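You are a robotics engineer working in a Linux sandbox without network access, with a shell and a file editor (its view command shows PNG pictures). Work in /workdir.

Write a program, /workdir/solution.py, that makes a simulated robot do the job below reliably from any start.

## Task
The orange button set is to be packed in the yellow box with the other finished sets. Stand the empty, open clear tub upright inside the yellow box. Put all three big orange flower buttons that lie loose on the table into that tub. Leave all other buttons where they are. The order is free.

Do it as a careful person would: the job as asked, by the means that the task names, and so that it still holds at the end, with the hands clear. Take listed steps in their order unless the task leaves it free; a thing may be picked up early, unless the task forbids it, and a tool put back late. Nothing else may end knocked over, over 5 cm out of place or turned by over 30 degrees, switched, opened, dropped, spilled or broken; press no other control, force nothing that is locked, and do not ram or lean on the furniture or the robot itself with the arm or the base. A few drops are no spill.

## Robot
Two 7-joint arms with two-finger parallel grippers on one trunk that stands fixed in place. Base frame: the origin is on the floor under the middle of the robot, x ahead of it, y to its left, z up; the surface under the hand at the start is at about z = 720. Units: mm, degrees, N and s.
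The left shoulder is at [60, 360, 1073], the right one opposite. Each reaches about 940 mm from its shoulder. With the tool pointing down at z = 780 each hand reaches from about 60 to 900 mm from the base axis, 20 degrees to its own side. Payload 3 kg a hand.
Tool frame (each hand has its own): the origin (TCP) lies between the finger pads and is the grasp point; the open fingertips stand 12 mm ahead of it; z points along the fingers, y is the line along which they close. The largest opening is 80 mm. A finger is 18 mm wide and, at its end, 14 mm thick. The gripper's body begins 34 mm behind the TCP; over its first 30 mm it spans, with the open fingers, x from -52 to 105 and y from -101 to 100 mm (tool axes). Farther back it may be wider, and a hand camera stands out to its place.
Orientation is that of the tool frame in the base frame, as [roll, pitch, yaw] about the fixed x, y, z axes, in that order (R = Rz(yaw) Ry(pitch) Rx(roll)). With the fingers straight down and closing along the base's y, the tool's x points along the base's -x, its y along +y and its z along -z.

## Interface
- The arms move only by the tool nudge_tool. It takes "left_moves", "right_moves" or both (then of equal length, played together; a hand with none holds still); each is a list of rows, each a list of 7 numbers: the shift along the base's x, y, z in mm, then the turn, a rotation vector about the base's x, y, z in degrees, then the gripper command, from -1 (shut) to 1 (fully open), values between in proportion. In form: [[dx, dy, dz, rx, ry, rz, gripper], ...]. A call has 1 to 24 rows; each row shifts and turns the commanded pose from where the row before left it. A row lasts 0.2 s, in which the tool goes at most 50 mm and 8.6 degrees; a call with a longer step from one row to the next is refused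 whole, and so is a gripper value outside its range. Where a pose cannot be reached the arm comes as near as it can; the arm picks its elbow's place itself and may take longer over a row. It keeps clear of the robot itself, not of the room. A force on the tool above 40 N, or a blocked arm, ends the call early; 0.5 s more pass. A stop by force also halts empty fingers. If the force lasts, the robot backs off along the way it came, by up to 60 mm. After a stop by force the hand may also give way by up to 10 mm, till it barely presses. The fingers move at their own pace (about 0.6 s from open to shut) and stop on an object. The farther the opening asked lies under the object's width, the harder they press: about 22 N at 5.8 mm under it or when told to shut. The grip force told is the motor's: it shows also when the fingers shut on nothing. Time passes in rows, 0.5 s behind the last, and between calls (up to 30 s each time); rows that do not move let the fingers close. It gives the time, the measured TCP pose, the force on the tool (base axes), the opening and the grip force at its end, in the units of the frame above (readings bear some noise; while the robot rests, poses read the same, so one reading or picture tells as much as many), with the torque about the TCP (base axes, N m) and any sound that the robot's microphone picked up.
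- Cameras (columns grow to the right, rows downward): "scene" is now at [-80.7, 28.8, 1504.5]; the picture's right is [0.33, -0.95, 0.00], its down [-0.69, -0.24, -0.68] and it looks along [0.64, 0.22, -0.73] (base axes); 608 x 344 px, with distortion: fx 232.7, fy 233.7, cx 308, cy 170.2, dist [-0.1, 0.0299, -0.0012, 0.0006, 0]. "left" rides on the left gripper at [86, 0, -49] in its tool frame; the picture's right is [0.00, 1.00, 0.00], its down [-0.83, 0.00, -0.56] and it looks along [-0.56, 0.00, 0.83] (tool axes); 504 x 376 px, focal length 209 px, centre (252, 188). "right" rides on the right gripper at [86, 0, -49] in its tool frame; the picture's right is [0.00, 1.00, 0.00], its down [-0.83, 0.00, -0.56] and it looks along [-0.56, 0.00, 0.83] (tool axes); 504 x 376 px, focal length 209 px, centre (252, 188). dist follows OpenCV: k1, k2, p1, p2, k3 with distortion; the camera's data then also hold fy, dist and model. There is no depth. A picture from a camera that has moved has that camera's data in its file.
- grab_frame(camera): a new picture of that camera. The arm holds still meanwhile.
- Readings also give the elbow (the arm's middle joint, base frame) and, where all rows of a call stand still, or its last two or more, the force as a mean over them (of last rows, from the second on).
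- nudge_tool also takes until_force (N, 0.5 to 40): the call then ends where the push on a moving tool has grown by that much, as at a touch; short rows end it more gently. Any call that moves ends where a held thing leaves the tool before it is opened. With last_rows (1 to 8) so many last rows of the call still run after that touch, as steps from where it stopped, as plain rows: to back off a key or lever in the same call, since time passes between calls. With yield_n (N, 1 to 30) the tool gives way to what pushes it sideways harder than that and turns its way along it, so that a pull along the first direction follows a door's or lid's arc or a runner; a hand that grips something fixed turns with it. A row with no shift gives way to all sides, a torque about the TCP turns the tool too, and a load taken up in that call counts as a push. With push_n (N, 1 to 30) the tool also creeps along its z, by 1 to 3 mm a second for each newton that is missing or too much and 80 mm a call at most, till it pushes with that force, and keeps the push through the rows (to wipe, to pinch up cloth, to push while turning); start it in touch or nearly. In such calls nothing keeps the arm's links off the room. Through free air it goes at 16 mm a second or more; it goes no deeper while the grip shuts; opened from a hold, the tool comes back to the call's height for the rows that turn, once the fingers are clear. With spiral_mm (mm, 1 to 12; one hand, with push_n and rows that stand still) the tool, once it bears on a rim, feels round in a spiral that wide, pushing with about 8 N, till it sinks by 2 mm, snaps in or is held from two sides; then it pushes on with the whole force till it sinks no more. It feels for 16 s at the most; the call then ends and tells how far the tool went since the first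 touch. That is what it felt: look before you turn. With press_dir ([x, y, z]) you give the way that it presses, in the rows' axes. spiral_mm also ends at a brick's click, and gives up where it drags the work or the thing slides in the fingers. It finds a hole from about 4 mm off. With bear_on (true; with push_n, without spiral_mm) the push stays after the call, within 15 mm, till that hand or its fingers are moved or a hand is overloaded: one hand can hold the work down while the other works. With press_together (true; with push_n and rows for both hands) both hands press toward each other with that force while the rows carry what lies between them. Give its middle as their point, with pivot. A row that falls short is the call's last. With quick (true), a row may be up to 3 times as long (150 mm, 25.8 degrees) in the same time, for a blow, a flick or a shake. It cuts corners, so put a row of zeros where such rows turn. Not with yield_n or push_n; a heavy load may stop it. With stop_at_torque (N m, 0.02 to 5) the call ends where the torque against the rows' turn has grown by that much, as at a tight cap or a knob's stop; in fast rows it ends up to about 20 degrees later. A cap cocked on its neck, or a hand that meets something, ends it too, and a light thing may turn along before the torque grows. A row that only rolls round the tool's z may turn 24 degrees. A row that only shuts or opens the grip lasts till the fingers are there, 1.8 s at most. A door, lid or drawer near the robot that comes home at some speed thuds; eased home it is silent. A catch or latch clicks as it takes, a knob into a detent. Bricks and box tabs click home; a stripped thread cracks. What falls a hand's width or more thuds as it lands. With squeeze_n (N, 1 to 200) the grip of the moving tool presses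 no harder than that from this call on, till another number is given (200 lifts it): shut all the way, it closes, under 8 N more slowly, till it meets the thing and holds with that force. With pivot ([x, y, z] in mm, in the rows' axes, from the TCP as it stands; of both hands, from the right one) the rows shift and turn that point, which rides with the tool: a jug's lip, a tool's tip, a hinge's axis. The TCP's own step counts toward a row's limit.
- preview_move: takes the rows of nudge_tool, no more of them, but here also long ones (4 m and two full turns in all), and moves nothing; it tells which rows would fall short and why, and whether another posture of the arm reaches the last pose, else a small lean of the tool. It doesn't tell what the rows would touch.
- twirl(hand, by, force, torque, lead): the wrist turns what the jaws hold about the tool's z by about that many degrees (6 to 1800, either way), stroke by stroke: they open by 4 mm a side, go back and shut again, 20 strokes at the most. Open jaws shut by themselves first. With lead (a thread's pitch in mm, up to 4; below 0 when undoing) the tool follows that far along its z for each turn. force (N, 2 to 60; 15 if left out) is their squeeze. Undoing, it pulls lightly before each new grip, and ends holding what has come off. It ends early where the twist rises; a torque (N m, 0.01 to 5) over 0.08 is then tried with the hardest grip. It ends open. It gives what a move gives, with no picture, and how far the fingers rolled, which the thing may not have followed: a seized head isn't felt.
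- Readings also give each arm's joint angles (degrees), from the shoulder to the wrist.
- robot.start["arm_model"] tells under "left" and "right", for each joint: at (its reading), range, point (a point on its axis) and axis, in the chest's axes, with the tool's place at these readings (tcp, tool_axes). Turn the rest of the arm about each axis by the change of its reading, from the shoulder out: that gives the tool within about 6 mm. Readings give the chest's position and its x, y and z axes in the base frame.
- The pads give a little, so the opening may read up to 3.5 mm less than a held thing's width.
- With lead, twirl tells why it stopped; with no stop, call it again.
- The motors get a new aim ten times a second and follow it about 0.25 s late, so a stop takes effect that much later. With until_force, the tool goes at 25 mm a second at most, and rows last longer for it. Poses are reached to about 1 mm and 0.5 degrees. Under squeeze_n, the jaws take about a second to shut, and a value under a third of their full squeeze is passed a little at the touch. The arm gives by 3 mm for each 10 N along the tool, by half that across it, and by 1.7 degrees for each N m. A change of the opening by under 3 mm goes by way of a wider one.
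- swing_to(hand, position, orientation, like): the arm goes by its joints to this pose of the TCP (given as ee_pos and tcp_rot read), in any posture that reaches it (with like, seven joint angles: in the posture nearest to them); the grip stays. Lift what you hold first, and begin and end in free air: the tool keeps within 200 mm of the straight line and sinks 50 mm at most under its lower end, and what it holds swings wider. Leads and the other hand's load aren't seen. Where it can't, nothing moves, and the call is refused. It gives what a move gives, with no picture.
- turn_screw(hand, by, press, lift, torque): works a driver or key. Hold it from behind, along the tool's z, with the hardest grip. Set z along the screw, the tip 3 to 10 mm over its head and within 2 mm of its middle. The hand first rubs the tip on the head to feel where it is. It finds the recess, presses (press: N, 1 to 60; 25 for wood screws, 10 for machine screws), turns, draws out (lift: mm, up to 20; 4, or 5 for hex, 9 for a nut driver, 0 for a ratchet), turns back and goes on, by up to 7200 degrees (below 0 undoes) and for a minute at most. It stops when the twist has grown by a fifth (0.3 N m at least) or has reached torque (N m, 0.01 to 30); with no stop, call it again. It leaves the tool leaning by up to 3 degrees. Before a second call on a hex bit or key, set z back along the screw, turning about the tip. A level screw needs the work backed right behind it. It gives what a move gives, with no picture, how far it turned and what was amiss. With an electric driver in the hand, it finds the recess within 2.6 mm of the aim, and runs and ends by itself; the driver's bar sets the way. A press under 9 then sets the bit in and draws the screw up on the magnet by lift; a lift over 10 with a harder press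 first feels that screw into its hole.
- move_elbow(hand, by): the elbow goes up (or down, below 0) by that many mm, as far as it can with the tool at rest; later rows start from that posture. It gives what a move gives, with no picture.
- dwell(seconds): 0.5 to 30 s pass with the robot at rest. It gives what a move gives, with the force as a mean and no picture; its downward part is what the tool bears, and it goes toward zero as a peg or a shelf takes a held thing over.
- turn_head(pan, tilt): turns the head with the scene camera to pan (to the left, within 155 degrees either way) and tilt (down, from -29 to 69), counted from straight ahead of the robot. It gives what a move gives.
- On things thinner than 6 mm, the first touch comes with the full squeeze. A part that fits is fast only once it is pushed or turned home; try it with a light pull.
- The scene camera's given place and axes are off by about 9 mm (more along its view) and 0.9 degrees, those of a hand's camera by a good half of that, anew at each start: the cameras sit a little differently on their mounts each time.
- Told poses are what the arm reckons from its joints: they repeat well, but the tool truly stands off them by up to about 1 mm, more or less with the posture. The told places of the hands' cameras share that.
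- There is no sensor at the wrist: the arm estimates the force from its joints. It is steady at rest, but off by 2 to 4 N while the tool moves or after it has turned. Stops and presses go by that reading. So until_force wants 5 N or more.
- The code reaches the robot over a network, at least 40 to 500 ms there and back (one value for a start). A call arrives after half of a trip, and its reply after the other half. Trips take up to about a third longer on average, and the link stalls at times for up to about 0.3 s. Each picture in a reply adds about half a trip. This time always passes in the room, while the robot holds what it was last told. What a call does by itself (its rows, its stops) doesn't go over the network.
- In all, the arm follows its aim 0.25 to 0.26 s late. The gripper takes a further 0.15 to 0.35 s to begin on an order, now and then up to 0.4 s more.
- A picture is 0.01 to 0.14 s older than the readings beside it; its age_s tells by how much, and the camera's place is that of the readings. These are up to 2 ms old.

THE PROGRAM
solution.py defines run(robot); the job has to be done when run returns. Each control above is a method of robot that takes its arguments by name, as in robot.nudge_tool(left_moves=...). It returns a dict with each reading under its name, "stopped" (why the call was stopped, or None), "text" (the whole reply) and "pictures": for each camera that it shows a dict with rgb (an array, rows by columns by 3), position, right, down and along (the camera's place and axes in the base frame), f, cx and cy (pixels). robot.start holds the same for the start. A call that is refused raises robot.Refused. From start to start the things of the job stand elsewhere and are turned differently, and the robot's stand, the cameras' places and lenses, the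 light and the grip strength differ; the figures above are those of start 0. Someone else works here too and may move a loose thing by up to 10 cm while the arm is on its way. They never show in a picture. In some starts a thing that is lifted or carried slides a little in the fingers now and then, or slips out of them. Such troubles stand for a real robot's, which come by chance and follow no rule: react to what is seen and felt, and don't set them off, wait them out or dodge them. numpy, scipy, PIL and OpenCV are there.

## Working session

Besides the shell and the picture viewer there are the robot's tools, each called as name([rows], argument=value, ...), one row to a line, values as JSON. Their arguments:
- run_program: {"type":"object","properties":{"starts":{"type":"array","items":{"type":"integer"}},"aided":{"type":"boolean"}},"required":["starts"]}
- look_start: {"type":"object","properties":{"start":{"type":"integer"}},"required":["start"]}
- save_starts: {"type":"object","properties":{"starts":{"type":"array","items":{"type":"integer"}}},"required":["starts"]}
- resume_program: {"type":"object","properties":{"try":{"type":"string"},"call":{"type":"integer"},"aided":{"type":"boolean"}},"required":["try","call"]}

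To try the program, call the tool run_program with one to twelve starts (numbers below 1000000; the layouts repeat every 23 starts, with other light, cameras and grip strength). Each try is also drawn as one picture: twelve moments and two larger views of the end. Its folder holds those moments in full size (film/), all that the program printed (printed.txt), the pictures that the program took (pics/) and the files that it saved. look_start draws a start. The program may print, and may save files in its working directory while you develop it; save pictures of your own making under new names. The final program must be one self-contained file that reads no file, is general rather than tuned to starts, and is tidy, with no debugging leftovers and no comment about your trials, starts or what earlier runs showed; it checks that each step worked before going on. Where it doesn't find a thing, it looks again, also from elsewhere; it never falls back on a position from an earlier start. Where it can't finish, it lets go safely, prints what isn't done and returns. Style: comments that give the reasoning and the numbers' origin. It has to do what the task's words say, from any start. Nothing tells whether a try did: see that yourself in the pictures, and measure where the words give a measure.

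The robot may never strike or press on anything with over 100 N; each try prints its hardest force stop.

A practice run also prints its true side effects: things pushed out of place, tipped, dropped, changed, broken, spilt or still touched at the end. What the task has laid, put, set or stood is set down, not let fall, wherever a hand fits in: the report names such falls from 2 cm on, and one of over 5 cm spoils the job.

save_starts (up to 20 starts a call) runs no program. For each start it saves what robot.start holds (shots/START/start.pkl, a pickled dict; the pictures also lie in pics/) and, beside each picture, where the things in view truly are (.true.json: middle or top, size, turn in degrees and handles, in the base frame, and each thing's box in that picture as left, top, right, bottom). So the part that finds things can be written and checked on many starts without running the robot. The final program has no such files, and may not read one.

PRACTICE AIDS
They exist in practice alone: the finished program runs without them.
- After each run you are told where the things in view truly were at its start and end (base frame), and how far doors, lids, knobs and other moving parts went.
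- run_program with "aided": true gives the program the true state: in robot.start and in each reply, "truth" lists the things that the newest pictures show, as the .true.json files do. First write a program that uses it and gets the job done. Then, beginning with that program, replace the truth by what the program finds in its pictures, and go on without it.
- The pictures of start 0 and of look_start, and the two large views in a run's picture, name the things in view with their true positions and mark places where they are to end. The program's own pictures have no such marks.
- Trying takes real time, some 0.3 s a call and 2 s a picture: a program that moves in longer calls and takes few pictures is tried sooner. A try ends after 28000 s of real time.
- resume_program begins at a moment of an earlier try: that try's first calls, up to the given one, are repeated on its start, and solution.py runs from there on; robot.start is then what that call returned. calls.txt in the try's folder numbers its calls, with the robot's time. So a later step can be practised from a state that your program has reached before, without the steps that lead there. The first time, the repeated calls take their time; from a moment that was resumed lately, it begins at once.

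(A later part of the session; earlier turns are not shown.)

```bash
cd /workdir; cat src/0_head.py src/1_vision.py src/2_calib.py
```

```text
"""Pack the three big orange flower buttons into the clear tub and stand the tub in the yellow box.

The buttons go in first, while the tub stands on the table: the box is 82 mm deep and too narrow
for the hand, and the fingers reach only 46 mm beyond the hand's body. Everything is found with the
hand cameras and looked at again just before it is touched, since things may be moved meanwhile.
After any trouble the hands are freed, the table is surveyed anew and the work goes on from there.
Lengths are in mm and angles in degrees, in the base frame unless said otherwise.
"""
import functools
import itertools
from collections import namedtuple

import cv2
import numpy as np
from scipy.optimize import least_squares
from scipy.spatial.transform import Rotation

# The robot, from its data sheet.
STRAIGHT_DOWN = np.diag([-1.0, 1.0, -1.0])
CAMERA_PLACE = np.array([86.0, 0.0, -49.0])
CAMERA_AXES = np.array([[0.0, 1.0, 0.0], [-0.828, 0.0, -0.561], [-0.561, 0.0, 0.828]]).T
CAMERA_SLANT = 34.0                                        # between the camera's view and the fingers
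MOUNT_SPREAD = np.array([4.0, 4.0, 8.0, 0.7, 0.7, 0.7])    # how far a hand camera may sit off
SHOULDER = np.array([60.0, 360.0, 1073.0])
FINGERTIP = 12.0                                           # ahead of the TCP
FULLY_OPEN = 80.0
# The wrist lies about 230 behind the TCP. It gets 790 from the shoulder, and the elbow is folded
# shut once it is within 300 of the shoulder's upright; the last joint turns 164 either way. The
# limits here keep a reserve for small corrections.
WRIST_BEHIND, MOST_STRETCH, LEAST_RADIUS, MOST_TWIST = 230.0, 780.0, 335.0, 145.0

# The workplace.
TABLE = 720.0
WORK_LOW, WORK_HIGH = np.array([120.0, -640.0]), np.array([900.0, 400.0])   # what the arms can reach
BUTTONS = 3
BUTTON_Z = TABLE + 2.0        # what a camera sees of a button 3 thick
BUTTON_AREA = 215.0           # a big flower from above, 18 to 19 over its petals
ORANGE_HUE = (0.15, 0.65)     # (green - blue) / (red - blue): pink is below 0, the box's yellow near 0.8
LOOSE_CROWD = 0.2
PILE = TABLE + 17.0           # the bags of finished sets in the box, with a tub's weight on them

# Rings are length, width, corner radius and height over the foot. The clear tubs show their rims,
# the empty one also the ring it stands on, as faint grey lines; the box's rim is the border of its
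# yellow. `faintest` is the least edge that counts, as a share of white per pixel.
Shape = namedtuple("Shape", "rings yellow faintest")
TUB = Shape([(110.0, 80.0, 15.0, 40.0), (88.0, 58.0, 9.5, 1.0)], False, 0.006)
STOCK = Shape([(146.0, 94.0, 15.0, 48.0)], False, 0.006)      # the tub of mixed buttons
BOX = Shape([(222.0, 134.0, 25.0, 81.0)], True, 0.02)
# Places on the tub's floor (along, across): over a button's width apart, with room for the fingers.
SLOTS = np.array([[-8.0, -15.0, 0.0], [-8.0, 15.0, 0.0], [9.0, 0.0, 0.0]])
CLEAR_MATCH = 0.62            # a whole outline scores 0.7 to 0.95, two or three chance lines up to 0.55
PAIR_MATCH = 0.55             # in two views from different places, chance lines seldom agree
FAINT_MATCH = 0.42            # enough to confirm a known pose, where chance scores about 0.25
# ---------------------------------------------------------------- geometry

def unit(deg):
    """Level unit vector at this heading."""
    return np.array([np.cos(np.radians(deg)), np.sin(np.radians(deg)), 0.0])


def fold(deg, period=360.0):
    """The angle brought into -period/2 .. period/2."""
    return (deg + period / 2) % period - period / 2


@functools.lru_cache(maxsize=None)
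def rounded_rect(length, width, radius, z, spacing=4.0):
    """Points and tangents round a level rounded rectangle whose length lies along x."""
    a, b = length / 2 - radius, width / 2 - radius
    corners = [(a, b), (-a, b), (-a, -b), (a, -b)]
    points, tangents = [], []
    for k, (cx, cy) in enumerate(corners):
        n = max(2, round(np.pi / 2 * radius / spacing))
        for t in 90 * k + 90 * (np.arange(n) + 0.5) / n:
            points.append([cx, cy, z] + radius * unit(t))
            tangents.append(unit(t + 90))
        side = np.array([*np.subtract(corners[(k + 1) % 4], (cx, cy)), 0.0])
        n = max(1, round(np.linalg.norm(side) / spacing))
        for s in (np.arange(n) + 0.5) / n:
            points.append([cx, cy, z] + radius * unit(90 * k + 90) + s * side)
            tangents.append(unit(90 * k + 180))
    return np.array(points), np.array(tangents)


def outside_by(points, pose, shape, ring=0):
    """Level distance of points from a ring (the rim) of the shape at pose; below 0 inside it."""
    length, width, radius, _ = shape.rings[ring]
    d = np.asarray(points)[..., :2] - pose[:2]
    u = np.abs(d @ unit(pose[3])[:2]) - (length / 2 - radius)
    v = np.abs(d @ unit(pose[3] + 90)[:2]) - (width / 2 - radius)
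    return np.hypot(np.maximum(u, 0), np.maximum(v, 0)) + np.minimum(np.maximum(u, v), 0) - radius


def thing_axes(poses):
    """Axes of a tub or box. Its pose: foot's middle x, y, z, heading of its length, pitch, roll."""
    return Rotation.from_euler("ZYX", np.asarray(poses)[..., 3:6], degrees=True).as_matrix()


def tilt_of(pose):
    return float(np.degrees(np.arccos(min(1.0, thing_axes(pose)[2, 2]))))


def frame(place, axes):
    return np.block([[axes, np.reshape(place, (3, 1))], [np.zeros(3), 1.0]])


def thing_frame(pose):
    return frame(pose[:3], thing_axes(pose))


def tool_frame(pose):
    """A tool's pose: the TCP's x, y, z, then the heading ahead of its camera, pitch and roll.

    With no pitch and roll the fingers point straight down; pitch lifts the camera's side.
    """
    turn = Rotation.from_euler("ZYX", [-pose[3], pose[4], pose[5]], degrees=True).as_matrix()
    return frame(pose[:3], STRAIGHT_DOWN @ turn)


def carried(matrix, points):
    """Points given in a frame, in the base frame."""
    return np.asarray(points, float) @ matrix[:3, :3].T + matrix[:3, 3]


def raised(pose, height):
    return pose + np.array([0, 0, height, 0, 0, 0])


def block(*ranges):
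    """Points at most 8 apart that fill a block with these x, y and z ranges."""
    axes = [np.linspace(low, high, 1 + int(np.ceil((high - low) / 8))) for low, high in ranges]
    return np.array(list(itertools.product(*axes)))


# ---------------------------------------------------------------- pictures

def blur(image, sigma):
    return cv2.GaussianBlur(image, (0, 0), sigma)


def edge_field(image, sigma, faintest):
    """Edge direction as a doubled-angle vector of length 0 (nothing) to 1 (a clear edge).

    The clear tub shows as faint light or dark lines, so neither an edge's sign nor its strength
    counts, once it stands out from the grain (three times the median) and from `faintest`.
    """
    image = np.atleast_3d(blur(image, 0.7))
    gy, gx = np.gradient(image, axis=(0, 1))
    xx, yy, xy = (blur((a * b).mean(2), sigma) for a, b in ((gx, gx), (gy, gy), (gx, gy)))
    floor = max(3 * np.median(xx + yy), faintest ** 2)
    return np.dstack([xx - yy, 2 * xy]) / (xx + yy + floor)[..., None]


class View:
    """One picture of a hand camera. `mount` is that camera's shared correction (mm, degrees)."""

    def __init__(self, picture, mount, opening):
        self.mount = mount
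        self.told_place = np.array(picture["position"], float)
        self.told_axes = np.array([picture["right"], picture["down"], picture["along"]], float).T
        self.f, self.centre = picture["f"], np.array([picture["cx"], picture["cy"]], float)
        rgb = np.asarray(picture["rgb"], np.float32)
        self.free = self._free_of_fingers(rgb.shape[:2], opening)
        # Table and floor are grey, so the brighter, nearly colourless pixels give the white point.
        pixels = rgb[self.free][::7]
        level = pixels.mean(1)
        grey = (np.ptp(pixels, axis=1) < 0.28 * level) & (level > np.percentile(level, 35))
        self.rgb = rgb / np.median(pixels[grey] if grey.sum() > 200 else pixels, axis=0).clip(10)
        r, g, b = cv2.split(self.rgb)
        self.yellow = (np.minimum(r, g) - b) / (np.maximum(r, g) + 0.1)
        self._fields = {}
        self.spots = find_spots(self, BUTTON_Z)

    def _free_of_fingers(self, shape, opening):
        """Pixels that are sure not to show the hand itself, with 5 mm to spare for the mount."""
        own = np.zeros(shape, np.uint8)
        for side in (-1, 1):
            corners = [[x, side * (opening / 2 + y), z] for x in (-13, 13)
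                       for y, z in ((-5, 16), (18, 16), (-5, -40), (36, -40))]
            q = (np.array(corners) - CAMERA_PLACE) @ CAMERA_AXES
            uv = self.centre + self.f * q[:, :2] / q[:, 2:]
            cv2.fillConvexPoly(own, cv2.convexHull(uv.astype(np.int32)), 1)
        own[-30:] = 1
        return own == 0

    def camera(self):
        turn = cv2.Rodrigues(np.radians(self.mount[3:]))[0]
        return self.told_place + self.told_axes @ self.mount[:3], self.told_axes @ turn

    def project(self, points):
        """Pixels of base-frame points; those behind the camera land far outside the picture."""
        place, axes = self.camera()
        q = (np.asarray(points, float) - place) @ axes
        return self.centre + self.f * q[..., :2] / np.maximum(q[..., 2:], 1.0)

    def on_plane(self, pixels, z):
        place, axes = self.camera()
        q = (np.asarray(pixels, float) - self.centre) / self.f
        rays = q @ axes[:, :2].T + axes[:, 2]
        return place + rays * (z - place[2]) / np.minimum(rays[..., 2:], -1e-3)

    def placed_spots(self):
        return [(spot, self.on_plane(spot.pixel, BUTTON_Z)) for spot in self.spots]

    def sample(self, image, pixels):
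        """The image at these pixels (rows x columns x 2); 0 outside the picture."""
        return cv2.remap(image, pixels.astype(np.float32), None, cv2.INTER_LINEAR)

    def sees(self, points):
        pixels = self.project(points)
        inside = self.sample(self.free.astype(np.float32), pixels.reshape(-1, *pixels.shape[-2:]))
        return inside.reshape(pixels.shape[:-1]) > 0.99

    def behind(self, points, pose, shape):
        """Whether the line of sight to the points passes through the tub or box at pose."""
        pixels = self.project(points)
        heights = pose[2] + np.linspace(0, shape.rings[0][3], 3)
        return np.any([outside_by(self.on_plane(pixels, z), pose, shape) < 3 for z in heights], axis=0)

    def edges(self, shape, points, tangents, reach):
        """How well edges in the picture run along these tangents, -1 to 1; 0 where unseen.

        reach, in mm at the points, is how far off an edge may lie and still count.
        """
        distance = np.median(np.linalg.norm(points.reshape(-1, 3)[::11] - self.told_place, axis=1))
        sigma = max(0.7, 2 ** (round(2 * np.log2(reach * self.f / distance)) / 2))
        if (shape.yellow, sigma) not in self._fields:
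            field = edge_field(self.yellow if shape.yellow else self.rgb, sigma, shape.faintest)
            self._fields[shape.yellow, sigma] = (field * self.free[..., None]).astype(np.float32)
        pixels = self.project(points)
        field = self.sample(self._fields[shape.yellow, sigma], pixels)
        dx, dy = np.moveaxis(self.project(points + tangents) - pixels, -1, 0)
        return (field[..., 0] * (dy * dy - dx * dx) - 2 * field[..., 1] * dx * dy) / (dx * dx + dy * dy + 1e-9)


def plane_grid(low, high, step, z):
    """Points of a level plane: rows run along x, columns along y."""
    x, y = np.meshgrid(np.arange(low[0], high[0], step), np.arange(low[1], high[1], step), indexing="ij")
    return np.dstack([x, y, np.full_like(x, z, dtype=float)])


# ---------------------------------------------------------------- buttons

Spot = namedtuple("Spot", "pixel size orange crowd")


def find_spots(view, z):
    """Button-sized coloured spots, placed on the plane z.

    size is the diameter of a disc of the same area. crowd is the share of coloured or dark pixels
    13 to 28 mm from the middle: small for a loose button, large in a heap or in the yellow box.
    """
    r, g, b = cv2.split(view.rgb)
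    redness = (r - np.minimum(g, b)) / (r + 0.15)
    seeds = (redness > 0.3) & (r - g > 0.3 * (r - b)) & (r > 0.3)
    seeds = cv2.morphologyEx(seeds.astype(np.uint8), cv2.MORPH_CLOSE, np.ones((3, 3), np.uint8))
    count, labels, stats, middles = cv2.connectedComponentsWithStats(seeds)
    spots = []
    for k in range(1, count):
        place = view.on_plane(middles[k], z)
        if stats[k, 4] < 5 or not (WORK_LOW < place[:2]).all() or not (place[:2] < WORK_HIGH).all():
            continue
        # Seen from above at 0.5 mm a cell, the spot keeps its true shape and size.
        grid = plane_grid(place - 30, place + 30, 0.5, z)
        pixels = view.project(grid)
        radius = np.linalg.norm(grid - place, axis=2)
        free = view.sample(view.free.astype(np.float32), pixels) > 0.99
        if not free[radius < 11].all():
            continue
        patch = view.sample(view.rgb, pixels)
        red = patch[..., 0] - patch[..., 1:].min(2)
        # Half the peak is where a blurred edge truly lies; the hull fills in the glints.
        core = (red > 0.5 * np.percentile(red[radius < 6], 80)) & (radius < 13)
        if core.sum() < 20:
            continue
        hull = cv2.moments(cv2.convexHull(np.argwhere(core).astype(np.int32)))
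        if hull["m00"] < 20:
            continue
        middle = grid[0, 0] + 0.5 * np.array([hull["m10"], hull["m01"], 0.0]) / hull["m00"]
        mean = patch[core].mean(0)
        hue = (mean[1] - mean[2]) / max(mean[0] - mean[2], 1e-3)
        ring = patch[(radius > 13) & (radius < 28) & free]
        colour = np.ptp(ring, axis=1) / (ring.max(1) + 0.15)
        crowd = float(np.mean((colour > 0.22) | (ring.max(1) < 0.4))) if len(ring) else 1.0
        spots.append(Spot(view.project(middle), np.sqrt(hull["m00"] / np.pi),
                          ORANGE_HUE[0] < hue < ORANGE_HUE[1], crowd))
    return spots


def calibrate(views, mounts):
    """Correct the hand cameras' mounts, in place, till all views agree on where the buttons lie.

    Spots are paired by nearness, with a gate that narrows as the mounts improve; the robust loss
    drops wrong pairs and buttons that were moved meanwhile. Returns the mismatch left, in mm.
    """
    hands = list(mounts)
    spots = [[s for s in view.spots if s.crowd < LOOSE_CROWD and s.size > 8] for view in views]
    pixels = np.array([s.pixel for row in spots for s in row]).reshape(-1, 2)
    orange = np.array([s.orange for row in spots for s in row])
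    owner = np.array([k for k, row in enumerate(spots) for _ in row])

    def places(values):
        for hand, value in zip(hands, values.reshape(-1, 6)):
            mounts[hand][:] = value
        return np.vstack([v.on_plane(pixels[owner == k], BUTTON_Z)[:, :2] for k, v in enumerate(views)])

    def residuals(values, a, b):
        found = places(values)
        return np.r_[(found[a] - found[b]).ravel(), values / np.tile(MOUNT_SPREAD, len(hands))]

    values, mismatch = np.concatenate([mounts[hand] for hand in hands]), np.inf
    for gate in (30.0, 12.0, 5.0):
        found = places(values)
        apart = np.linalg.norm(found[:, None] - found[None], axis=2)
        apart[(orange[:, None] != orange[None]) | (owner[:, None] == owner[None])] = np.inf
        pairs = [(a, b) for a, b in np.argwhere(apart < gate) if a < b
                 and apart[a, b] == apart[a, owner == owner[b]].min() == apart[owner == owner[a], b].min()]
        if len(pairs) < 4:
            break
        a, b = np.transpose(pairs)
        values = least_squares(residuals, values, args=(a, b), loss="cauchy", f_scale=gate / 4).x
        found = places(values)
        mismatch = float(np.median(np.linalg.norm(found[a] - found[b], axis=1)))
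    return mismatch
```

```bash
cd /workdir; cat src/3_outline.py src/4_hand.py
```

```text
# ---------------------------------------------------------------- tub and box

Fit = namedtuple("Fit", "pose score")


def outline(shape, poses):
    """Points and tangents of the shape's rings at each of the poses."""
    points, tangents = map(np.vstack, zip(*(rounded_rect(*ring) for ring in shape.rings)))
    poses = np.atleast_2d(poses)
    axes = thing_axes(poses).transpose(0, 2, 1)
    return poses[:, None, :3] + points @ axes, tangents @ axes


def refine(shape, views, pose, free=(0, 1, 3), reaches=(4.0, 2.0, 1.0)):
    """Climb from pose to the best match, changing only the pose's free entries.

    The score is the mean edge match of the outline's visible part; it is 0 unless the views
    together show at least half of one outline.
    """
    pose = np.array(pose, float)
    # One degree moves the tub's ends by about one millimetre, so the steps are alike in both.
    moves = np.zeros((3 ** len(free), 6))
    moves[:, list(free)] = list(itertools.product((0, -1, 1), repeat=len(free)))
    moves = moves[np.count_nonzero(moves, axis=1) <= 3]
    for reach in reaches:
        for step in (reach / 2, reach / 5):
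            for _ in range(12):
                points, tangents = outline(shape, pose + step * moves)
                seen = [view.sees(points[0]) for view in views]
                if np.sum(seen) < points.shape[1] / 2:
                    return Fit(pose, 0.0)
                scores = sum(view.edges(shape, points, tangents, reach) @ part
                             for view, part in zip(views, seen) if part.any()) / np.sum(seen)
                best = int(np.argmax(scores))
                if best == 0:
                    break
                pose = pose + step * moves[best]
    return Fit(pose, float(scores[best]))


def search(shape, views, z, low, high, count=6, step=3.0):
    """The best matches of the shape, standing level with its foot at z, between low and high.

    The edges of all views are laid onto each ring's plane, where trying every place at one
    heading is a single correlation.
    """
    margin = shape.rings[0][0] / 2 + 15
    half = int(margin / step)
    layers = []
    for ring in shape.rings:
        grid = plane_grid(np.subtract(low, margin), np.add(high, margin), step, z + ring[3])
        # The matches along 0 and 45 degrees are the two parts of the doubled-angle vector.
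        parts = [sum(view.edges(shape, grid, unit(t), step) for view in views) for t in (0, 45)]
        seen = sum(view.sees(grid) for view in views)
        layers.append((rounded_rect(*ring), (np.dstack(parts) / np.maximum(seen, 1)[..., None]).astype(np.float32)))
    headings = np.arange(0.0, 180.0, 6.0)
    scores = np.zeros((len(headings), *grid.shape[:2]), np.float32)
    for score, heading in zip(scores, headings):
        axes = thing_axes([0, 0, 0, heading, 0, 0])
        for (points, tangents), layer in layers:
            i, j = np.round((points @ axes.T)[:, :2] / step).astype(int).T + half
            angle = 2 * np.arctan2(*(tangents @ axes.T)[:, 1::-1].T)
            for part, weights in enumerate((np.cos(angle), np.sin(angle))):
                kernel = np.zeros((2 * half + 1, 2 * half + 1), np.float32)
                np.add.at(kernel, (i, j), weights)
                score += cv2.filter2D(layer[..., part], -1, kernel, borderType=cv2.BORDER_CONSTANT)
    scores, grid = scores[:, half:-half, half:-half], grid[half:-half, half:-half]
    best, fits = scores.max(0), []
    for _ in range(count):
        i, j = np.unravel_index(np.argmax(best), best.shape)
        fits.append(refine(shape, views, [*grid[i, j, :2], z, headings[np.argmax(scores[:, i, j])], 0, 0]))
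        best[np.linalg.norm(grid - grid[i, j], axis=2) < 20] = -np.inf
    return sorted(fits, key=lambda fit: -fit.score)


def find_stock(views, box):
    """The tub of mixed buttons: the rim round the most speckled patch outside the box, or None."""
    grid = plane_grid(WORK_LOW, WORK_HIGH, 2.0, TABLE + 8)
    speckle = np.zeros(grid.shape[:2])
    for view in views:
        patch = view.sample(view.rgb, view.project(grid))
        # A heap varies by over a tenth of white from button to button nearly everywhere, while
        # a cloth's edge or a few loose buttons do so on a small share of the same area.
        varied = blur(np.abs(patch - blur(patch, 2.5)).max(2), 1.5) > 0.1
        speckle = np.maximum(speckle, blur(1.0 * (varied & view.sees(grid) & ~view.behind(grid, box, BOX)), 12))
    middle = grid[np.unravel_index(np.argmax(speckle), speckle.shape)][:2]
    if speckle.max() < 0.55:
        return None
    return search(STOCK, views, TABLE, middle - 40, middle + 40, count=2)[0].pose


def orange_on_floor(view, tub):
    """Points of the tub's floor in its own frame, 0.5 apart, and which of them a button covers."""
    grid = plane_grid((-60, -45), (60, 45), 0.5, 4.0)
    r, g, b = cv2.split(view.sample(view.rgb, view.project(carried(thing_frame(tub), grid))))
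    floor = outside_by(grid, np.zeros(6), TUB, ring=1) < 4
    red = (r - np.minimum(g, b)) * floor
    orange = (red > max(0.15, 0.5 * np.percentile(red[floor], 99))).astype(np.uint8)
    # Closing gaps of 5 mm fills in the glints and the thread holes.
    return grid, cv2.morphologyEx(orange, cv2.MORPH_CLOSE, cv2.getStructuringElement(cv2.MORPH_ELLIPSE, (11, 11)))


def count_buttons(view, tub):
    """How many big flowers lie on the tub's floor. It goes by area, as they may touch each other."""
    contours, _ = cv2.findContours(orange_on_floor(view, tub)[1], cv2.RETR_EXTERNAL, cv2.CHAIN_APPROX_SIMPLE)
    return sum(round(0.25 * cv2.contourArea(contour) / BUTTON_AREA) for contour in contours)


def free_slot(view, tub):
    """The slot, in the tub's frame, where one more button would cover least of the others."""
    grid, orange = orange_on_floor(view, tub)
    # The tub looks the same both ways round, so the slots count both ways too. Under 5 square mm
    # (20 cells) is noise, and then their order decides.
    return min([*SLOTS[:2], *-SLOTS[:2], SLOTS[2], -SLOTS[2]],
               key=lambda slot: max(20, orange[np.linalg.norm((grid - slot)[..., :2], axis=2) < 11].sum()))


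def high_side(views, box):
    """Towards which long wall the bags in the box are piled higher: 1 for the left one, else -1.

    The bags overlap like shingles and stand highest to the left of the line from the pink set at
    one end of the pile to the green set at the other.
    """
    inside = plane_grid((-80, -40), (80, 40), 2.0, PILE - TABLE - 5)
    slope = 0.0
    for view in views:
        points = carried(thing_frame(box), inside)
        r, g, _ = cv2.split(view.sample(view.rgb, view.project(points)))
        greenness = (g - r) / (g + r + 0.1)
        slope += np.sum((greenness - np.median(greenness)) * inside[..., 0] * view.sees(points))
    return 1.0 if slope > 0 else -1.0


def clutter(views, place, radius):
    """Table points round place, and how much each differs from the bare table (0 to 1).

    Of the views that show most of that patch, the nearest is taken.
    """
    grid = plane_grid(place[:2] - radius, place[:2] + radius, 1.5, BUTTON_Z)
    view = max(views, key=lambda v: v.sees(grid).mean() - np.linalg.norm(v.told_place - place) / 2000)
    patch, seen = view.sample(view.rgb, view.project(grid)), view.sees(grid)
    if not seen.any():
        return grid, np.ones(seen.shape)
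    odd = np.abs(patch - np.median(patch[seen], axis=0)).max(2)
    return grid, np.where(seen, np.clip((odd - 0.02) / 0.25, 0, 1), 0.1)


# ---------------------------------------------------------------- arms

class Trouble(Exception):
    """A step did not work out."""


# The gripper's body in the tool frame: its face and sides over the 30 mm that the data sheet
# gives, and a ring 8 mm wider for what lies behind, up to the height of the box's rim.
BODY = np.vstack([block((-52, 105), (-101, 101), (-34, -34))]
                 + [block((x, x), (-101 - w, 101 + w), (z, z)) for z, w in ((-50, 0), (-64, 0), (-85, 8))
                    for x in (-52 - w, 105 + w)]
                 + [block((-52 - w, 105 + w), (y, y), (z, z)) for z, w in ((-50, 0), (-64, 0), (-85, 8))
                    for y in (-101 - w, 101 + w)])


def fingers(opening):
    """The fingers in the tool frame: 18 wide, 14 thick at their ends and spreading behind them."""
    half = opening / 2 + 14
    return np.vstack([block((-9, 9), (-half, half), (FINGERTIP, FINGERTIP)),
                      block((-9, 9), (-half - 12, half + 12), (-20, -20))])


def rim_height(pose, shape):
    length, width, _, height = shape.rings[0]
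    return pose[2] + height + np.abs(np.sin(np.radians(pose[4:]))) @ [length / 2, width / 2]


def clearance(points, solids):
    """The least room between points and the table or the solids, given as (pose, shape)."""
    return min([points[:, 2].min() - TABLE]
               + [np.maximum(outside_by(points, *solid), points[:, 2] - rim_height(*solid)).min()
                  for solid in solids])


def meets_wall(points, solids):
    """Whether any point is at a solid's wall, which stands from its rim to 9 inside it, or within 2."""
    return any(((np.abs(outside_by(points, *solid) + 4.5) < 6.5) & (points[:, 2] < rim_height(*solid) + 2)).any()
               for solid in solids)


class Hand:
    """One arm with its gripper and camera. Poses are those of tool_frame."""

    def __init__(self, robot, side):
        self.robot, self.side = robot, side
        self.sign = 1 if side == "left" else -1
        self.shoulder = SHOULDER * [1, self.sign, 1]
        # High and far to its own side, a resting hand leaves the whole table to the other.
        self.rest = np.array([460.0, 480.0 * self.sign, 1000.0, 0.0, 0.0, 0.0])
        self.mount = np.zeros(6)
        self.opening = FULLY_OPEN
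        self.load = None    # points of the held thing, in the tool frame
        self._read(robot.start)

    def _read(self, reply):
        axes = Rotation.from_euler("xyz", reply[self.side + "_tcp_rot"], degrees=True).as_matrix()
        self.pose = self.pose_of(frame(reply[self.side + "_ee_pos"], axes))
        self.width, self.joints = reply[self.side + "_gripper_width"], reply[self.side + "_joint angles"]

    def _order(self, control, **arguments):
        """Call a control that moves this arm. Returns why it stopped, or an empty string."""
        try:
            reply = control(**arguments)
        except self.robot.Refused as refusal:
            raise Trouble(f"a move of the {self.side} hand was refused: {refusal}") from refusal
        self._read(reply)
        return reply["stopped"] or ""

    def resting(self):
        return np.linalg.norm(self.pose[:3] - self.rest[:3]) < 20

    def radius(self, place):
        return np.linalg.norm(place[:2] - self.shoulder[:2])

    def bearing(self, place):
        return np.degrees(np.arctan2(place[1] - self.shoulder[1], place[0] - self.shoulder[0]))

    def twist(self, pose):
        """The last joint's angle from the middle of its range, which lies 45 inward of the bearing."""
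        return pose[3] - self.bearing(pose) + 45 * self.sign

    def stretch(self, pose):
        return np.linalg.norm(carried(tool_frame(pose), [0, 0, -WRIST_BEHIND]) - self.shoulder)

    def suits(self, pose, slack=0.0):
        """Whether the arm reaches the pose; slack spends some of the limits' reserve."""
        wrist = carried(tool_frame(pose), [0, 0, -WRIST_BEHIND])
        return max(abs(self.twist(pose)) - MOST_TWIST, self.stretch(pose) - MOST_STRETCH,
                   LEAST_RADIUS - self.radius(wrist)) < slack

    def pose_of(self, matrix):
        """The pose of a tool frame, with its heading wound so that the last joint can follow."""
        yaw, pitch, roll = Rotation.from_matrix(STRAIGHT_DOWN @ matrix[:3, :3]).as_euler("ZYX", degrees=True)
        pose = np.array([*matrix[:3, 3], -yaw, pitch, roll])
        pose[3] += fold(self.twist(pose)) - self.twist(pose)
        return pose

    def camera_pose(self, place, yaw, pitch):
        matrix = tool_frame([0, 0, 0, yaw, pitch, 0])
        matrix[:3, 3] = place - carried(matrix, CAMERA_PLACE)
        return self.pose_of(matrix)

    def view_pose(self, target, height, yaw, pitch):
        """A pose that has target in the picture's upper middle, clear of the fingers.

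        Less pitch draws the arm in, so it is given up where the arm would not reach; too near the
        shoulder, the camera moves out a little.
        """
        for pitch in np.arange(pitch, -21, -5.0):
            behind = height * np.tan(np.radians(CAMERA_SLANT - pitch - 8))
            pose = self.camera_pose([*target[:2], TABLE + height] - behind * unit(yaw), yaw, pitch)
            if self.stretch(pose) < MOST_STRETCH - 15:
                break
        wrist = carried(tool_frame(pose), [0, 0, -WRIST_BEHIND])
        pose[:3] += max(0.0, LEAST_RADIUS + 10 - self.radius(wrist)) * unit(self.bearing(wrist))
        return pose

    def _rows(self, path, stride):
        """Rows from the measured pose through the path, with the pose that each should end at."""
        poses = [self.pose]
        for goal in path:
            change = goal - poses[-1]
            count = max(1, np.linalg.norm(change[:3]) / stride, np.abs(change[3:]).sum() / 8.5)
            poses.extend(np.linspace(poses[-1], goal, int(np.ceil(count)) + 1)[1:])
        rows = []
        for a, b in zip(poses, poses[1:]):
            rotation = Rotation.from_matrix(tool_frame(b)[:3, :3] @ tool_frame(a)[:3, :3].T)
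            row = [*(b - a)[:3], *rotation.as_rotvec(degrees=True), 2 * self.opening / FULLY_OPEN - 1]
            rows.append([float(value) for value in row])
        return rows, poses[1:]

    def move(self, *path, stride=49.0, **options):
        """Go through the poses in straight lines. Returns whether a touch (until_force) ended it."""
        rows, poses = self._rows(path, stride)
        for first in range(0, len(rows), 24):
            stopped = self._order(self.robot.nudge_tool, **{self.side + "_moves": rows[first:first + 24]}, **options)
            # The thinnest load, the tub's wall, holds the fingers 2 apart.
            if self.load is not None and (self.width < 1.0 or "left the tool" in stopped):
                self.load = None
                raise Trouble(f"the {self.side} hand lost what it held")
            if "left the tool" in stopped:
                # The robot may tell of a loss one call after the fingers showed it.
                return self.move(*poses[first:], stride=stride, **options)
            if stopped and "until_force" in options:
                return True
            if stopped or np.linalg.norm(self.pose[:3] - poses[first:first + 24][-1][:3]) > 6:
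                raise Trouble(f"the {self.side} hand did not get there: {stopped or 'out of reach'}")
        return False

    def _arc(self, goal, stride):
        """Poses a row apart to goal, on a curve round the shoulder that neither folds nor winds the arm."""
        a, b = (np.r_[self.radius(pose), self.bearing(pose), pose[2:]] for pose in (self.pose, goal))
        length = np.linalg.norm((b - a)[:3] * [1, np.radians(max(a[0], b[0])), 1])
        way = np.linspace(a, b, 2 + int(max(length / stride, np.abs(b - a)[3:].sum() / 8.2)))
        way[:, :2] = [self.shoulder[:2] + radius * unit(bearing)[:2] for radius, bearing in way[:, :2]]
        return way

    def travel(self, goal, solids):
        """Go to goal, or to above it: the way is lifted where the hand or its load nears a solid."""
        way = self._arc(goal, 47.0 if self.load is None else 32.0)
        own = np.vstack([BODY, fingers(self.opening)] + ([] if self.load is None else [self.load]))
        least = way[:, 2].copy()
        for k, pose in enumerate(way):
            points = carried(tool_frame(pose), own)
            for solid in solids:
                # 35 covers what the hand sweeps between two rows.
                near = outside_by(points, *solid) < 35
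                if near.any():
                    least[k] = max(least[k], pose[2] + rim_height(*solid) + 7 - points[near, 2].min())
        # Rise a row early and sink a row late, and don't dip between two solids.
        lifted = np.where(least > way[:, 2], least, 0.0)
        least = np.max([least, np.r_[lifted[1:], 0], np.r_[0, lifted[:-1]]], axis=0)
        way[:, 2] = np.minimum(np.maximum.accumulate(least), np.maximum.accumulate(least[::-1])[::-1])
        way = [*way[int(way[0, 2] < self.pose[2] + 1):], raised(way[-1], max(goal[2], lifted[-1]) - way[-1, 2])]
        self.move(*way)

    def retire(self, solids):
        """Go to the rest, and there swing the arm back into its plain posture if it has left it."""
        try:
            self.travel(self.rest, solids)
        except Trouble:
            # A swing may dip by 50, so it needs free air under the hand.
            if self.pose[2] < TABLE + 100:
                raise
        if not self.resting() or max(abs(self.joints[2]), abs(self.joints[4])) > 40:
            turn = self.sign * self.bearing(self.rest)
            self._order(self.robot.swing_to, hand=self.side, position=self.rest[:3].tolist(),
                        orientation=[180, 0, 180], like=[-turn, -20.0, 0.0, 150.0, 0.0, 50.0, -turn])

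    def feel_to(self, goal, slow):
        """Go straight to goal or to a touch, the last `slow` mm at 5 mm/s so that a touch is gentle.

        The force reading is off by up to 4 N in motion, hence 7 N. Returns how far short it ended.
        """
        length = np.linalg.norm(goal[:3] - self.pose[:3])
        near = goal + (self.pose - goal) * min(1.0, slow / max(length, 1e-6))
        self.move(*np.linspace(near, goal, int(slow) + 1), stride=5.0, until_force=7.0)
        return np.linalg.norm(goal[:3] - self.pose[:3])

    def grip(self, opening, **options):
        """Set the fingers with the arm at rest; the second row lets them settle."""
        self.opening, self.load = opening, None
        row = [0.0] * 6 + [2 * opening / FULLY_OPEN - 1]
        self._order(self.robot.nudge_tool, **{self.side + "_moves": [row, row]}, **options)

    def look(self):
        picture = self.robot.grab_frame(camera=self.side)["pictures"][self.side]
        return View(picture, self.mount, self.width)
```

```bash
cd /workdir; sed -n 1,330p src/5_job.py
```

```text
# ---------------------------------------------------------------- the job

# Survey poses: hand, camera's place, heading, pitch. The first set covers the work area from above
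# with overlap; the second is for what the first has missed, and looks from other sides.
SURVEY = [("left", (370, 130, 1120), 0, 24), ("left", (570, 140, 1060), 0, 15),
          ("right", (370, -240, 1120), 0, 24), ("right", (570, -270, 1060), 0, 15)]
SECOND_SURVEY = [("right", (330, -400, 1020), 60, 20), ("right", (520, -130, 1020), 50, 15),
                 ("right", (640, -400, 1040), -20, 10), ("left", (330, 200, 1020), -70, 20),
                 ("left", (470, 0, 1020), -10, 10), ("left", (640, 280, 1040), -70, 10)]

BUTTON_OPENING = 36.0     # 9 to spare on either side, yet narrow enough to pass between neighbours
WALL_OPENING = 26.0       # 12 to spare on either side of the tub's wall
WALL_INSET, WALL_SLANT = 3.0, 9.0    # the wall stands this far inside the rim's edge, and leans outward
# Centred, the tub would rock on the pile's ridge; 13 towards the high side it straddles the ridge
# and still keeps 7 from the box's wall.
PILE_SHIFT = 13.0
MOST_TROUBLES = 14        # four things to carry, each with a few tries
UPRIGHT = 8.0             # as level as a tub can be relied on to stand on bags of buttons

Pick = namedtuple("Pick", "cost hand pose")


def tub_grip(wall, flip, depth):
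    """The tool's frame in the tub's, pinching the middle of a wall in line with its slant.

    Held so, the tub hangs level. wall is the heading that the wall faces, flip (1 or -1) the way
    round of the hand, and depth how far the TCP is under the rim.
    """
    length, width, _, height = TUB.rings[0]
    out, up = unit(wall), np.array([0.0, 0.0, 1.0])
    sin, cos = np.sin(np.radians(WALL_SLANT)), np.cos(np.radians(WALL_SLANT))
    y, z = flip * (cos * out - sin * up), -sin * out - cos * up
    place = ((width if wall % 180 else length) / 2 - WALL_INSET) * out + height * up + depth * z
    return frame(place, np.array([np.cross(y, z), y, z]).T)


def backed_off(pose, distance):
    return np.r_[carried(tool_frame(pose), [0, 0, -distance]), pose[3:]]


def has_moved(before, after, by):
    return np.linalg.norm(after[:2] - before[:2]) > by or abs(fold(after[3] - before[3], 180)) > by


class Job:
    def __init__(self, robot):
        self.hands = {side: Hand(robot, side) for side in ("left", "right")}
        self.box = self.stock = self.tub = None
        self.views = []         # the latest survey
        self.loose = []         # places of the big orange buttons on the table
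        self.packed = 0         # buttons last counted in the tub
        self.slot = SLOTS[0]    # where in the tub the next one goes
        self.misses = []        # poses of the grasps that failed
        self.grip = None        # the tool's frame in the tub's, while a hand holds the tub
        self.uphill = None      # level direction to the high side of the pile in the box
        self.set_down = False   # whether the tub was last set down in the box, rather than dropped
        self.placings = self.shifts = 0

    # ------------------------------------------------------------ moving about

    def solids(self, tub=True):
        things = [(self.box, BOX), (self.stock, STOCK), (self.tub if tub and self.grip is None else None, TUB)]
        return [thing for thing in things if thing[0] is not None]

    def missed(self, pose):
        """How often a grasp like this one has failed."""
        return sum(np.linalg.norm(miss[:2] - pose[:2]) < 15 and abs(fold(miss[3] - pose[3], 180)) < 30
                   for miss in self.misses)

    def in_box(self, pose):
        return outside_by(pose, self.box, BOX) < -25 and pose[2] < PILE + 35

    def at_box(self, pose):
        """Whether a tub at pose is in the box or on its rim; beside it, its middle is 30 away."""
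        return outside_by(pose, self.box, BOX) < 20

    def go(self, hand, goal):
        """Travel with one hand, after sending the other to its rest."""
        for other in self.hands.values():
            if other is not hand and not other.resting():
                other.retire(self.solids())
        hand.travel(goal, self.solids())

    def look_from(self, hand, pose):
        """A picture from there. Wide open, empty fingers hide least."""
        if hand.load is None:
            hand.opening = FULLY_OPEN
        self.go(hand, pose)
        return hand.look()

    def hands_for(self, place):
        """The hands, best first. They work at ease 400 to 560 from the shoulder; a change costs time."""
        return sorted(self.hands.values(), key=lambda hand: max(
            0, 3 * (hand.radius(place) - 560), 400 - hand.radius(place)) + 100 * hand.resting())

    # ------------------------------------------------------------ finding things

    def take_views(self, poses):
        return [self.look_from(self.hands[side], self.hands[side].camera_pose(np.array(place, float), yaw, pitch))
                for side, place, yaw, pitch in poses]

    def calibrate_cameras(self):
        """Add two close views per hand of one loose button, 80 degrees apart, and fit the mounts.

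        The close views tell a camera's shift from its turn, which the survey alone cannot.
        """
        marks = [place for view in self.views for spot, place in view.placed_spots()
                 if spot.crowd < LOOSE_CROWD / 2 and 10 < spot.size < 20 and np.linalg.norm(place - view.told_place) < 520]
        views = list(self.views)
        for hand in (self.hands["right"], self.hands["left"]):
            tried = []
            for mark in sorted(marks, key=lambda place: abs(hand.radius(place) - 500)):
                if len(tried) == 3 or any(np.linalg.norm(mark - other) < 25 for other in tried):
                    continue
                tried.append(mark)
                pair = [self.look_from(hand, hand.view_pose(mark, 210, hand.bearing(mark) + turn, pitch))
                        for turn, pitch in ((-40, 0), (40, 30))]
                views += pair
                if all(any(np.linalg.norm(place - mark) < 30 for _, place in view.placed_spots()) for view in pair):
                    break
        mismatch = calibrate(views, {side: hand.mount for side, hand in self.hands.items()})
        if mismatch > 2.0:
            raise Trouble("the cameras could not be brought to agree")

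    def loose_in(self, view):
        """Big orange buttons in the view that lie on the table, not in a tub or the box."""
        return [place for spot, place in view.placed_spots()
                if spot.orange and 12 < spot.size < 21 and spot.crowd < 0.7
                and not any(view.behind(place, *solid) for solid in self.solids(tub=False))
                and (self.tub is None or outside_by(place, self.tub, TUB, ring=1) > 0)]

    def table_fits(self, views, low, high):
        """Matches of the tub standing on the table between low and high, best first."""
        return [fit for fit in search(TUB, views, TABLE, low, high)
                if all(outside_by(fit.pose, *solid) > 20 for solid in self.solids(tub=False))]

    def box_fits(self, views):
        """Matches of the tub, which may lean there, on the pile or, after a slip, on the box's rim."""
        levels = ((PILE, 70), (rim_height(self.box, BOX), 130))
        fits = [refine(TUB, views, fit.pose, range(6), (3.0, 1.5, 1.0)) for z, reach in levels
                for fit in search(TUB, views, z, self.box[:2] - reach, self.box[:2] + reach, count=3)]
        return [fit for fit in fits if outside_by(fit.pose, self.box, BOX) < 20]

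    def see_tub(self, views, place):
        """Take the tub's pose from close views, if they show it within 130 of the pose `place`."""
        fits = self.table_fits(views, place[:2] - 130, place[:2] + 130)
        if self.at_box(place):
            fits += self.box_fits(views)
        if not fits:
            return False
        pose, score = max(fits, key=lambda fit: fit.score)
        known = self.tub is not None and not has_moved(self.tub, pose, 4)
        if score < (FAINT_MATCH if known else PAIR_MATCH if len(views) > 1 else CLEAR_MATCH):
            return False
        # The tub looks the same both ways round; keep to the way that slots and grips were chosen for.
        if abs(fold(pose[3] - place[3])) > 90:
            pose = np.r_[pose[:3], pose[3] + 180, -pose[4:]]
        self.tub = pose
        return True

    def see_box(self, views):
        fit = search(BOX, views, TABLE, self.box[:2] - 130, self.box[:2] + 130, count=2)[0]
        if fit.score > CLEAR_MATCH:
            self.box = fit.pose
        return fit.score > CLEAR_MATCH

    def box_is_there(self, view):
        """Whether a view past the held tub, which hides too much for measuring, fits the box's pose.

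        About half of the rim shows as a yellow border; chance matches reach 0.35.
        """
        here = refine(BOX, [view], self.box)
        best = search(BOX, [view], TABLE, self.box[:2] - 130, self.box[:2] + 130, count=2)[0]
        return not has_moved(self.box, here.pose, 8) and here.score > max(0.36, best.score - 0.1)

    def tub_views(self, place):
        """Views from above. Only two tell a leaning tub's lean, or a tub from the floor's tiles."""
        if self.at_box(place):
            hand, yaw = self.hands["left"], fold(self.box[3], 180) - 90
            targets = [self.box[:3] + 15 * unit(yaw) + shift * unit(yaw + 90) for shift in (-45, 45)]
            return [self.look_from(hand, hand.view_pose(target, 245, yaw, 25)) for target in targets]
        stances = [(0, 20)] + [(35, 5)] * (self.tub is None)
        for hand in self.hands_for(place):
            poses = [hand.view_pose(place, 210 + turn, hand.bearing(place) + turn, pitch) for turn, pitch in stances]
            if all(hand.suits(pose) for pose in poses):
                return [self.look_from(hand, pose) for pose in poses]
        return []

    def inspect_tub(self, place):
        """Look into the tub, for its pose and its buttons. Returns whether it is at or near place."""
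        for _ in range(3):
            views = self.tub_views(place)
            if views and self.at_box(place):
                self.see_box(views)
            if not views or not self.see_tub(views, place):
                return False
            if np.linalg.norm(self.tub[:2] - place[:2]) < 40 or self.at_box(self.tub):
                break
            place = self.tub
        if not self.in_box(self.tub):
            # Only here does a count mean anything: in the box the finished sets shine through.
            self.packed, self.slot = count_buttons(views[0], self.tub), free_slot(views[0], self.tub)
        elif abs(self.tub[5]) > UPRIGHT:
            # A tub that leans to one side shows better than the colours where the pile is high.
            self.uphill = -thing_axes(self.tub)[:, 2]
        return True

    def survey(self, thorough):
        """Find the box, the two tubs and the loose buttons anew."""
        self.views = self.take_views(SURVEY + SECOND_SURVEY * thorough)
        if not any(hand.mount.any() for hand in self.hands.values()):
            self.calibrate_cameras()
        box = search(BOX, self.views, TABLE, WORK_LOW, WORK_HIGH, count=3)[0]
        if box.score < CLEAR_MATCH:
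            raise Trouble("the yellow box was not found")
        self.box, self.tub = box.pose, None
        self.stock = find_stock(self.views, self.box)
        if self.uphill is None:
            self.uphill = high_side(self.views, self.box) * unit(self.box[3] + 90)
        # From afar a table's corner can pass for the tub, so each match has to hold from close by.
        # The box is looked into after the clear matches and before the doubtful ones.
        fits = self.table_fits(self.views, WORK_LOW, WORK_HIGH) + [Fit(self.box, CLEAR_MATCH)]
        checked = []
        for pose, _ in sorted(fits, key=lambda fit: -fit.score):
            if all(np.linalg.norm(pose[:2] - other[:2]) > 50 for other in checked):
                checked.append(pose)
                self.tub = None
                if self.inspect_tub(pose):
                    break
        else:
            self.tub = None
            raise Trouble("the clear tub was not found standing")
        self.loose = []
        sightings = [(np.linalg.norm(place - view.told_place), place) for view in self.views for place in self.loose_in(view)]
        for _, place in sorted(sightings, key=lambda sighting: sighting[0]):
            if all(np.linalg.norm(place - other) > 12 for other in self.loose):
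                self.loose.append(place)
        if self.in_box(self.tub):
            self.packed = min(self.packed, BUTTONS - len(self.loose))

    def bare_place(self):
        """The barest patch of the table that both hands reach, away from where the tub was."""
        def untidiness(place):
            grid, odd = clutter(self.views, place, 75)
            crowded = any(outside_by(place, *solid) < 170 for solid in self.solids(tub=False))
            return odd.mean() + crowded + (self.tub is not None and outside_by(place, self.tub, TUB) < 30)
        return min(plane_grid((380, -140), (520, 80), 40.0, TABLE).reshape(-1, 3), key=untidiness)

    # ------------------------------------------------------------ buttons

    def release_pose(self, hand, slack=0.0):
        """Where the hand lets go of a button in the tub, and how far that is above the floor.

        The fingers part along the tub's length, and their tips stay a button's thickness above the
        floor (2 thick) so as not to press on those already there. Only the box can keep them higher.
        """
        place = carried(thing_frame(self.tub), self.slot + [0, 0, 2 + 3.5 + FINGERTIP])
        options = []
        for turn in (-90, 90):
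            pose = hand.pose_of(tool_frame([*place, self.tub[3] + turn, 0, 0]))
            for extra in range(0, 45, 2):
                if clearance(carried(tool_frame(raised(pose, extra)), BODY), self.solids()) > 2:
                    if hand.suits(raised(pose, extra), slack):
                        options.append((raised(pose, extra), extra))
                    break
        return min(options, key=lambda o: 20 * o[1] + abs(hand.twist(o[0])), default=(None, None))

    def plan_pick(self, button, views, hands):
        """The hand and pose to pick the button with, or None.

        Of the poses that keep the hand off the tubs and the box, the best has the barest table under
        its fingers, leans least and leaves the least turning on the way to the tub.
        """
        grid, odd = clutter(views, button, 45)
        odd[np.linalg.norm(grid - button, axis=2) < 13] = 0
        options = []
        for hand in hands:
            release, extra = self.release_pose(hand)
            if release is None or (extra > 10 and not self.in_box(self.tub)):
                continue
            for lean, yaw in itertools.product((0, 4, -4, 8, -8, 14, -14, -20), range(0, 360, 10)):
                # Leaning, the fingertips are lowest at one edge, which then has to meet the button.
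                matrix = tool_frame([0, 0, 0, yaw, lean, 0])
                low = carried(matrix, [-9.0 * np.sign(lean), 0, FINGERTIP])[2]
                aim = carried(matrix, [np.clip(-0.5 * lean, -5, 5), 0, FINGERTIP])
                matrix[:3, 3] = [*(button - aim)[:2], TABLE - low]
                pose, tips = hand.pose_of(matrix), carried(matrix, fingers(BUTTON_OPENING))
                if (not hand.suits(pose) or clearance(carried(matrix, BODY), self.solids()) < 4
                        or any(outside_by(tips, *solid).min() < 3 for solid in self.solids())):
                    continue
                under = (np.abs((grid - pose[:3]) @ unit(yaw)) < 12) & (np.abs((grid - button) @ unit(yaw + 90)) < 35)
                cost = (6000 * np.mean(odd[under] ** 2) + 8 * abs(lean) + 300 * self.missed(pose) + 40 * hand.resting()
                        + 0.3 * abs(pose[3] - release[3]) + 0.3 * abs(hand.twist(pose))
                        + 0.2 * (hand.stretch(pose) + hand.stretch(release)))
                options.append(Pick(cost, hand, pose))
        return min(options, key=lambda option: option.cost, default=None)

    def pick_button(self, button, hand, pose):
        """Aim anew from right above the button, feel for the table, and grip it."""
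        for _ in range(4):
            hand.opening = BUTTON_OPENING
            self.go(hand, raised(pose, 60))
            view = hand.look()
            seen = min(self.loose_in(view), key=lambda place: np.linalg.norm(place - button), default=None)
            if seen is None or np.linalg.norm(seen - button) > 130:
                raise Trouble("a button is no longer where it was seen")
            shift, button = seen - button, seen
            if np.linalg.norm(shift) < 6:
                break
            plan = self.plan_pick(button, [view], [hand])
            if plan is None:
                raise Trouble("a button was moved out of this hand's way")
            pose = plan.pose
        else:
            raise Trouble("a button could not be aimed at")
        pose[:2] += shift[:2]
        self.loose = [place for place in self.loose if np.linalg.norm(place - button) > 12]
        # The button is 3 thick, so the tips have to be at the table itself, yet free to slide on it.
        # A touch 2.4 too high is a finger on another button, unless it comes again from another side.
        allowed = 2.4 + 3 * any(np.linalg.norm(miss[:2] - pose[:2]) < 15 for miss in self.misses)
        self.misses.append(pose)
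        hand.move(raised(pose, 25))
        hand.feel_to(raised(pose, -3), 8)
        if hand.pose[2] - pose[2] > allowed:
            raise Trouble("the fingers met something above the table")
        hand.move(raised(hand.pose, 0.7))
        hand.grip(0.0, squeeze_n=15.0)
        # A big flower is 18 to 19 across, and the pads give by up to 3.5.
```

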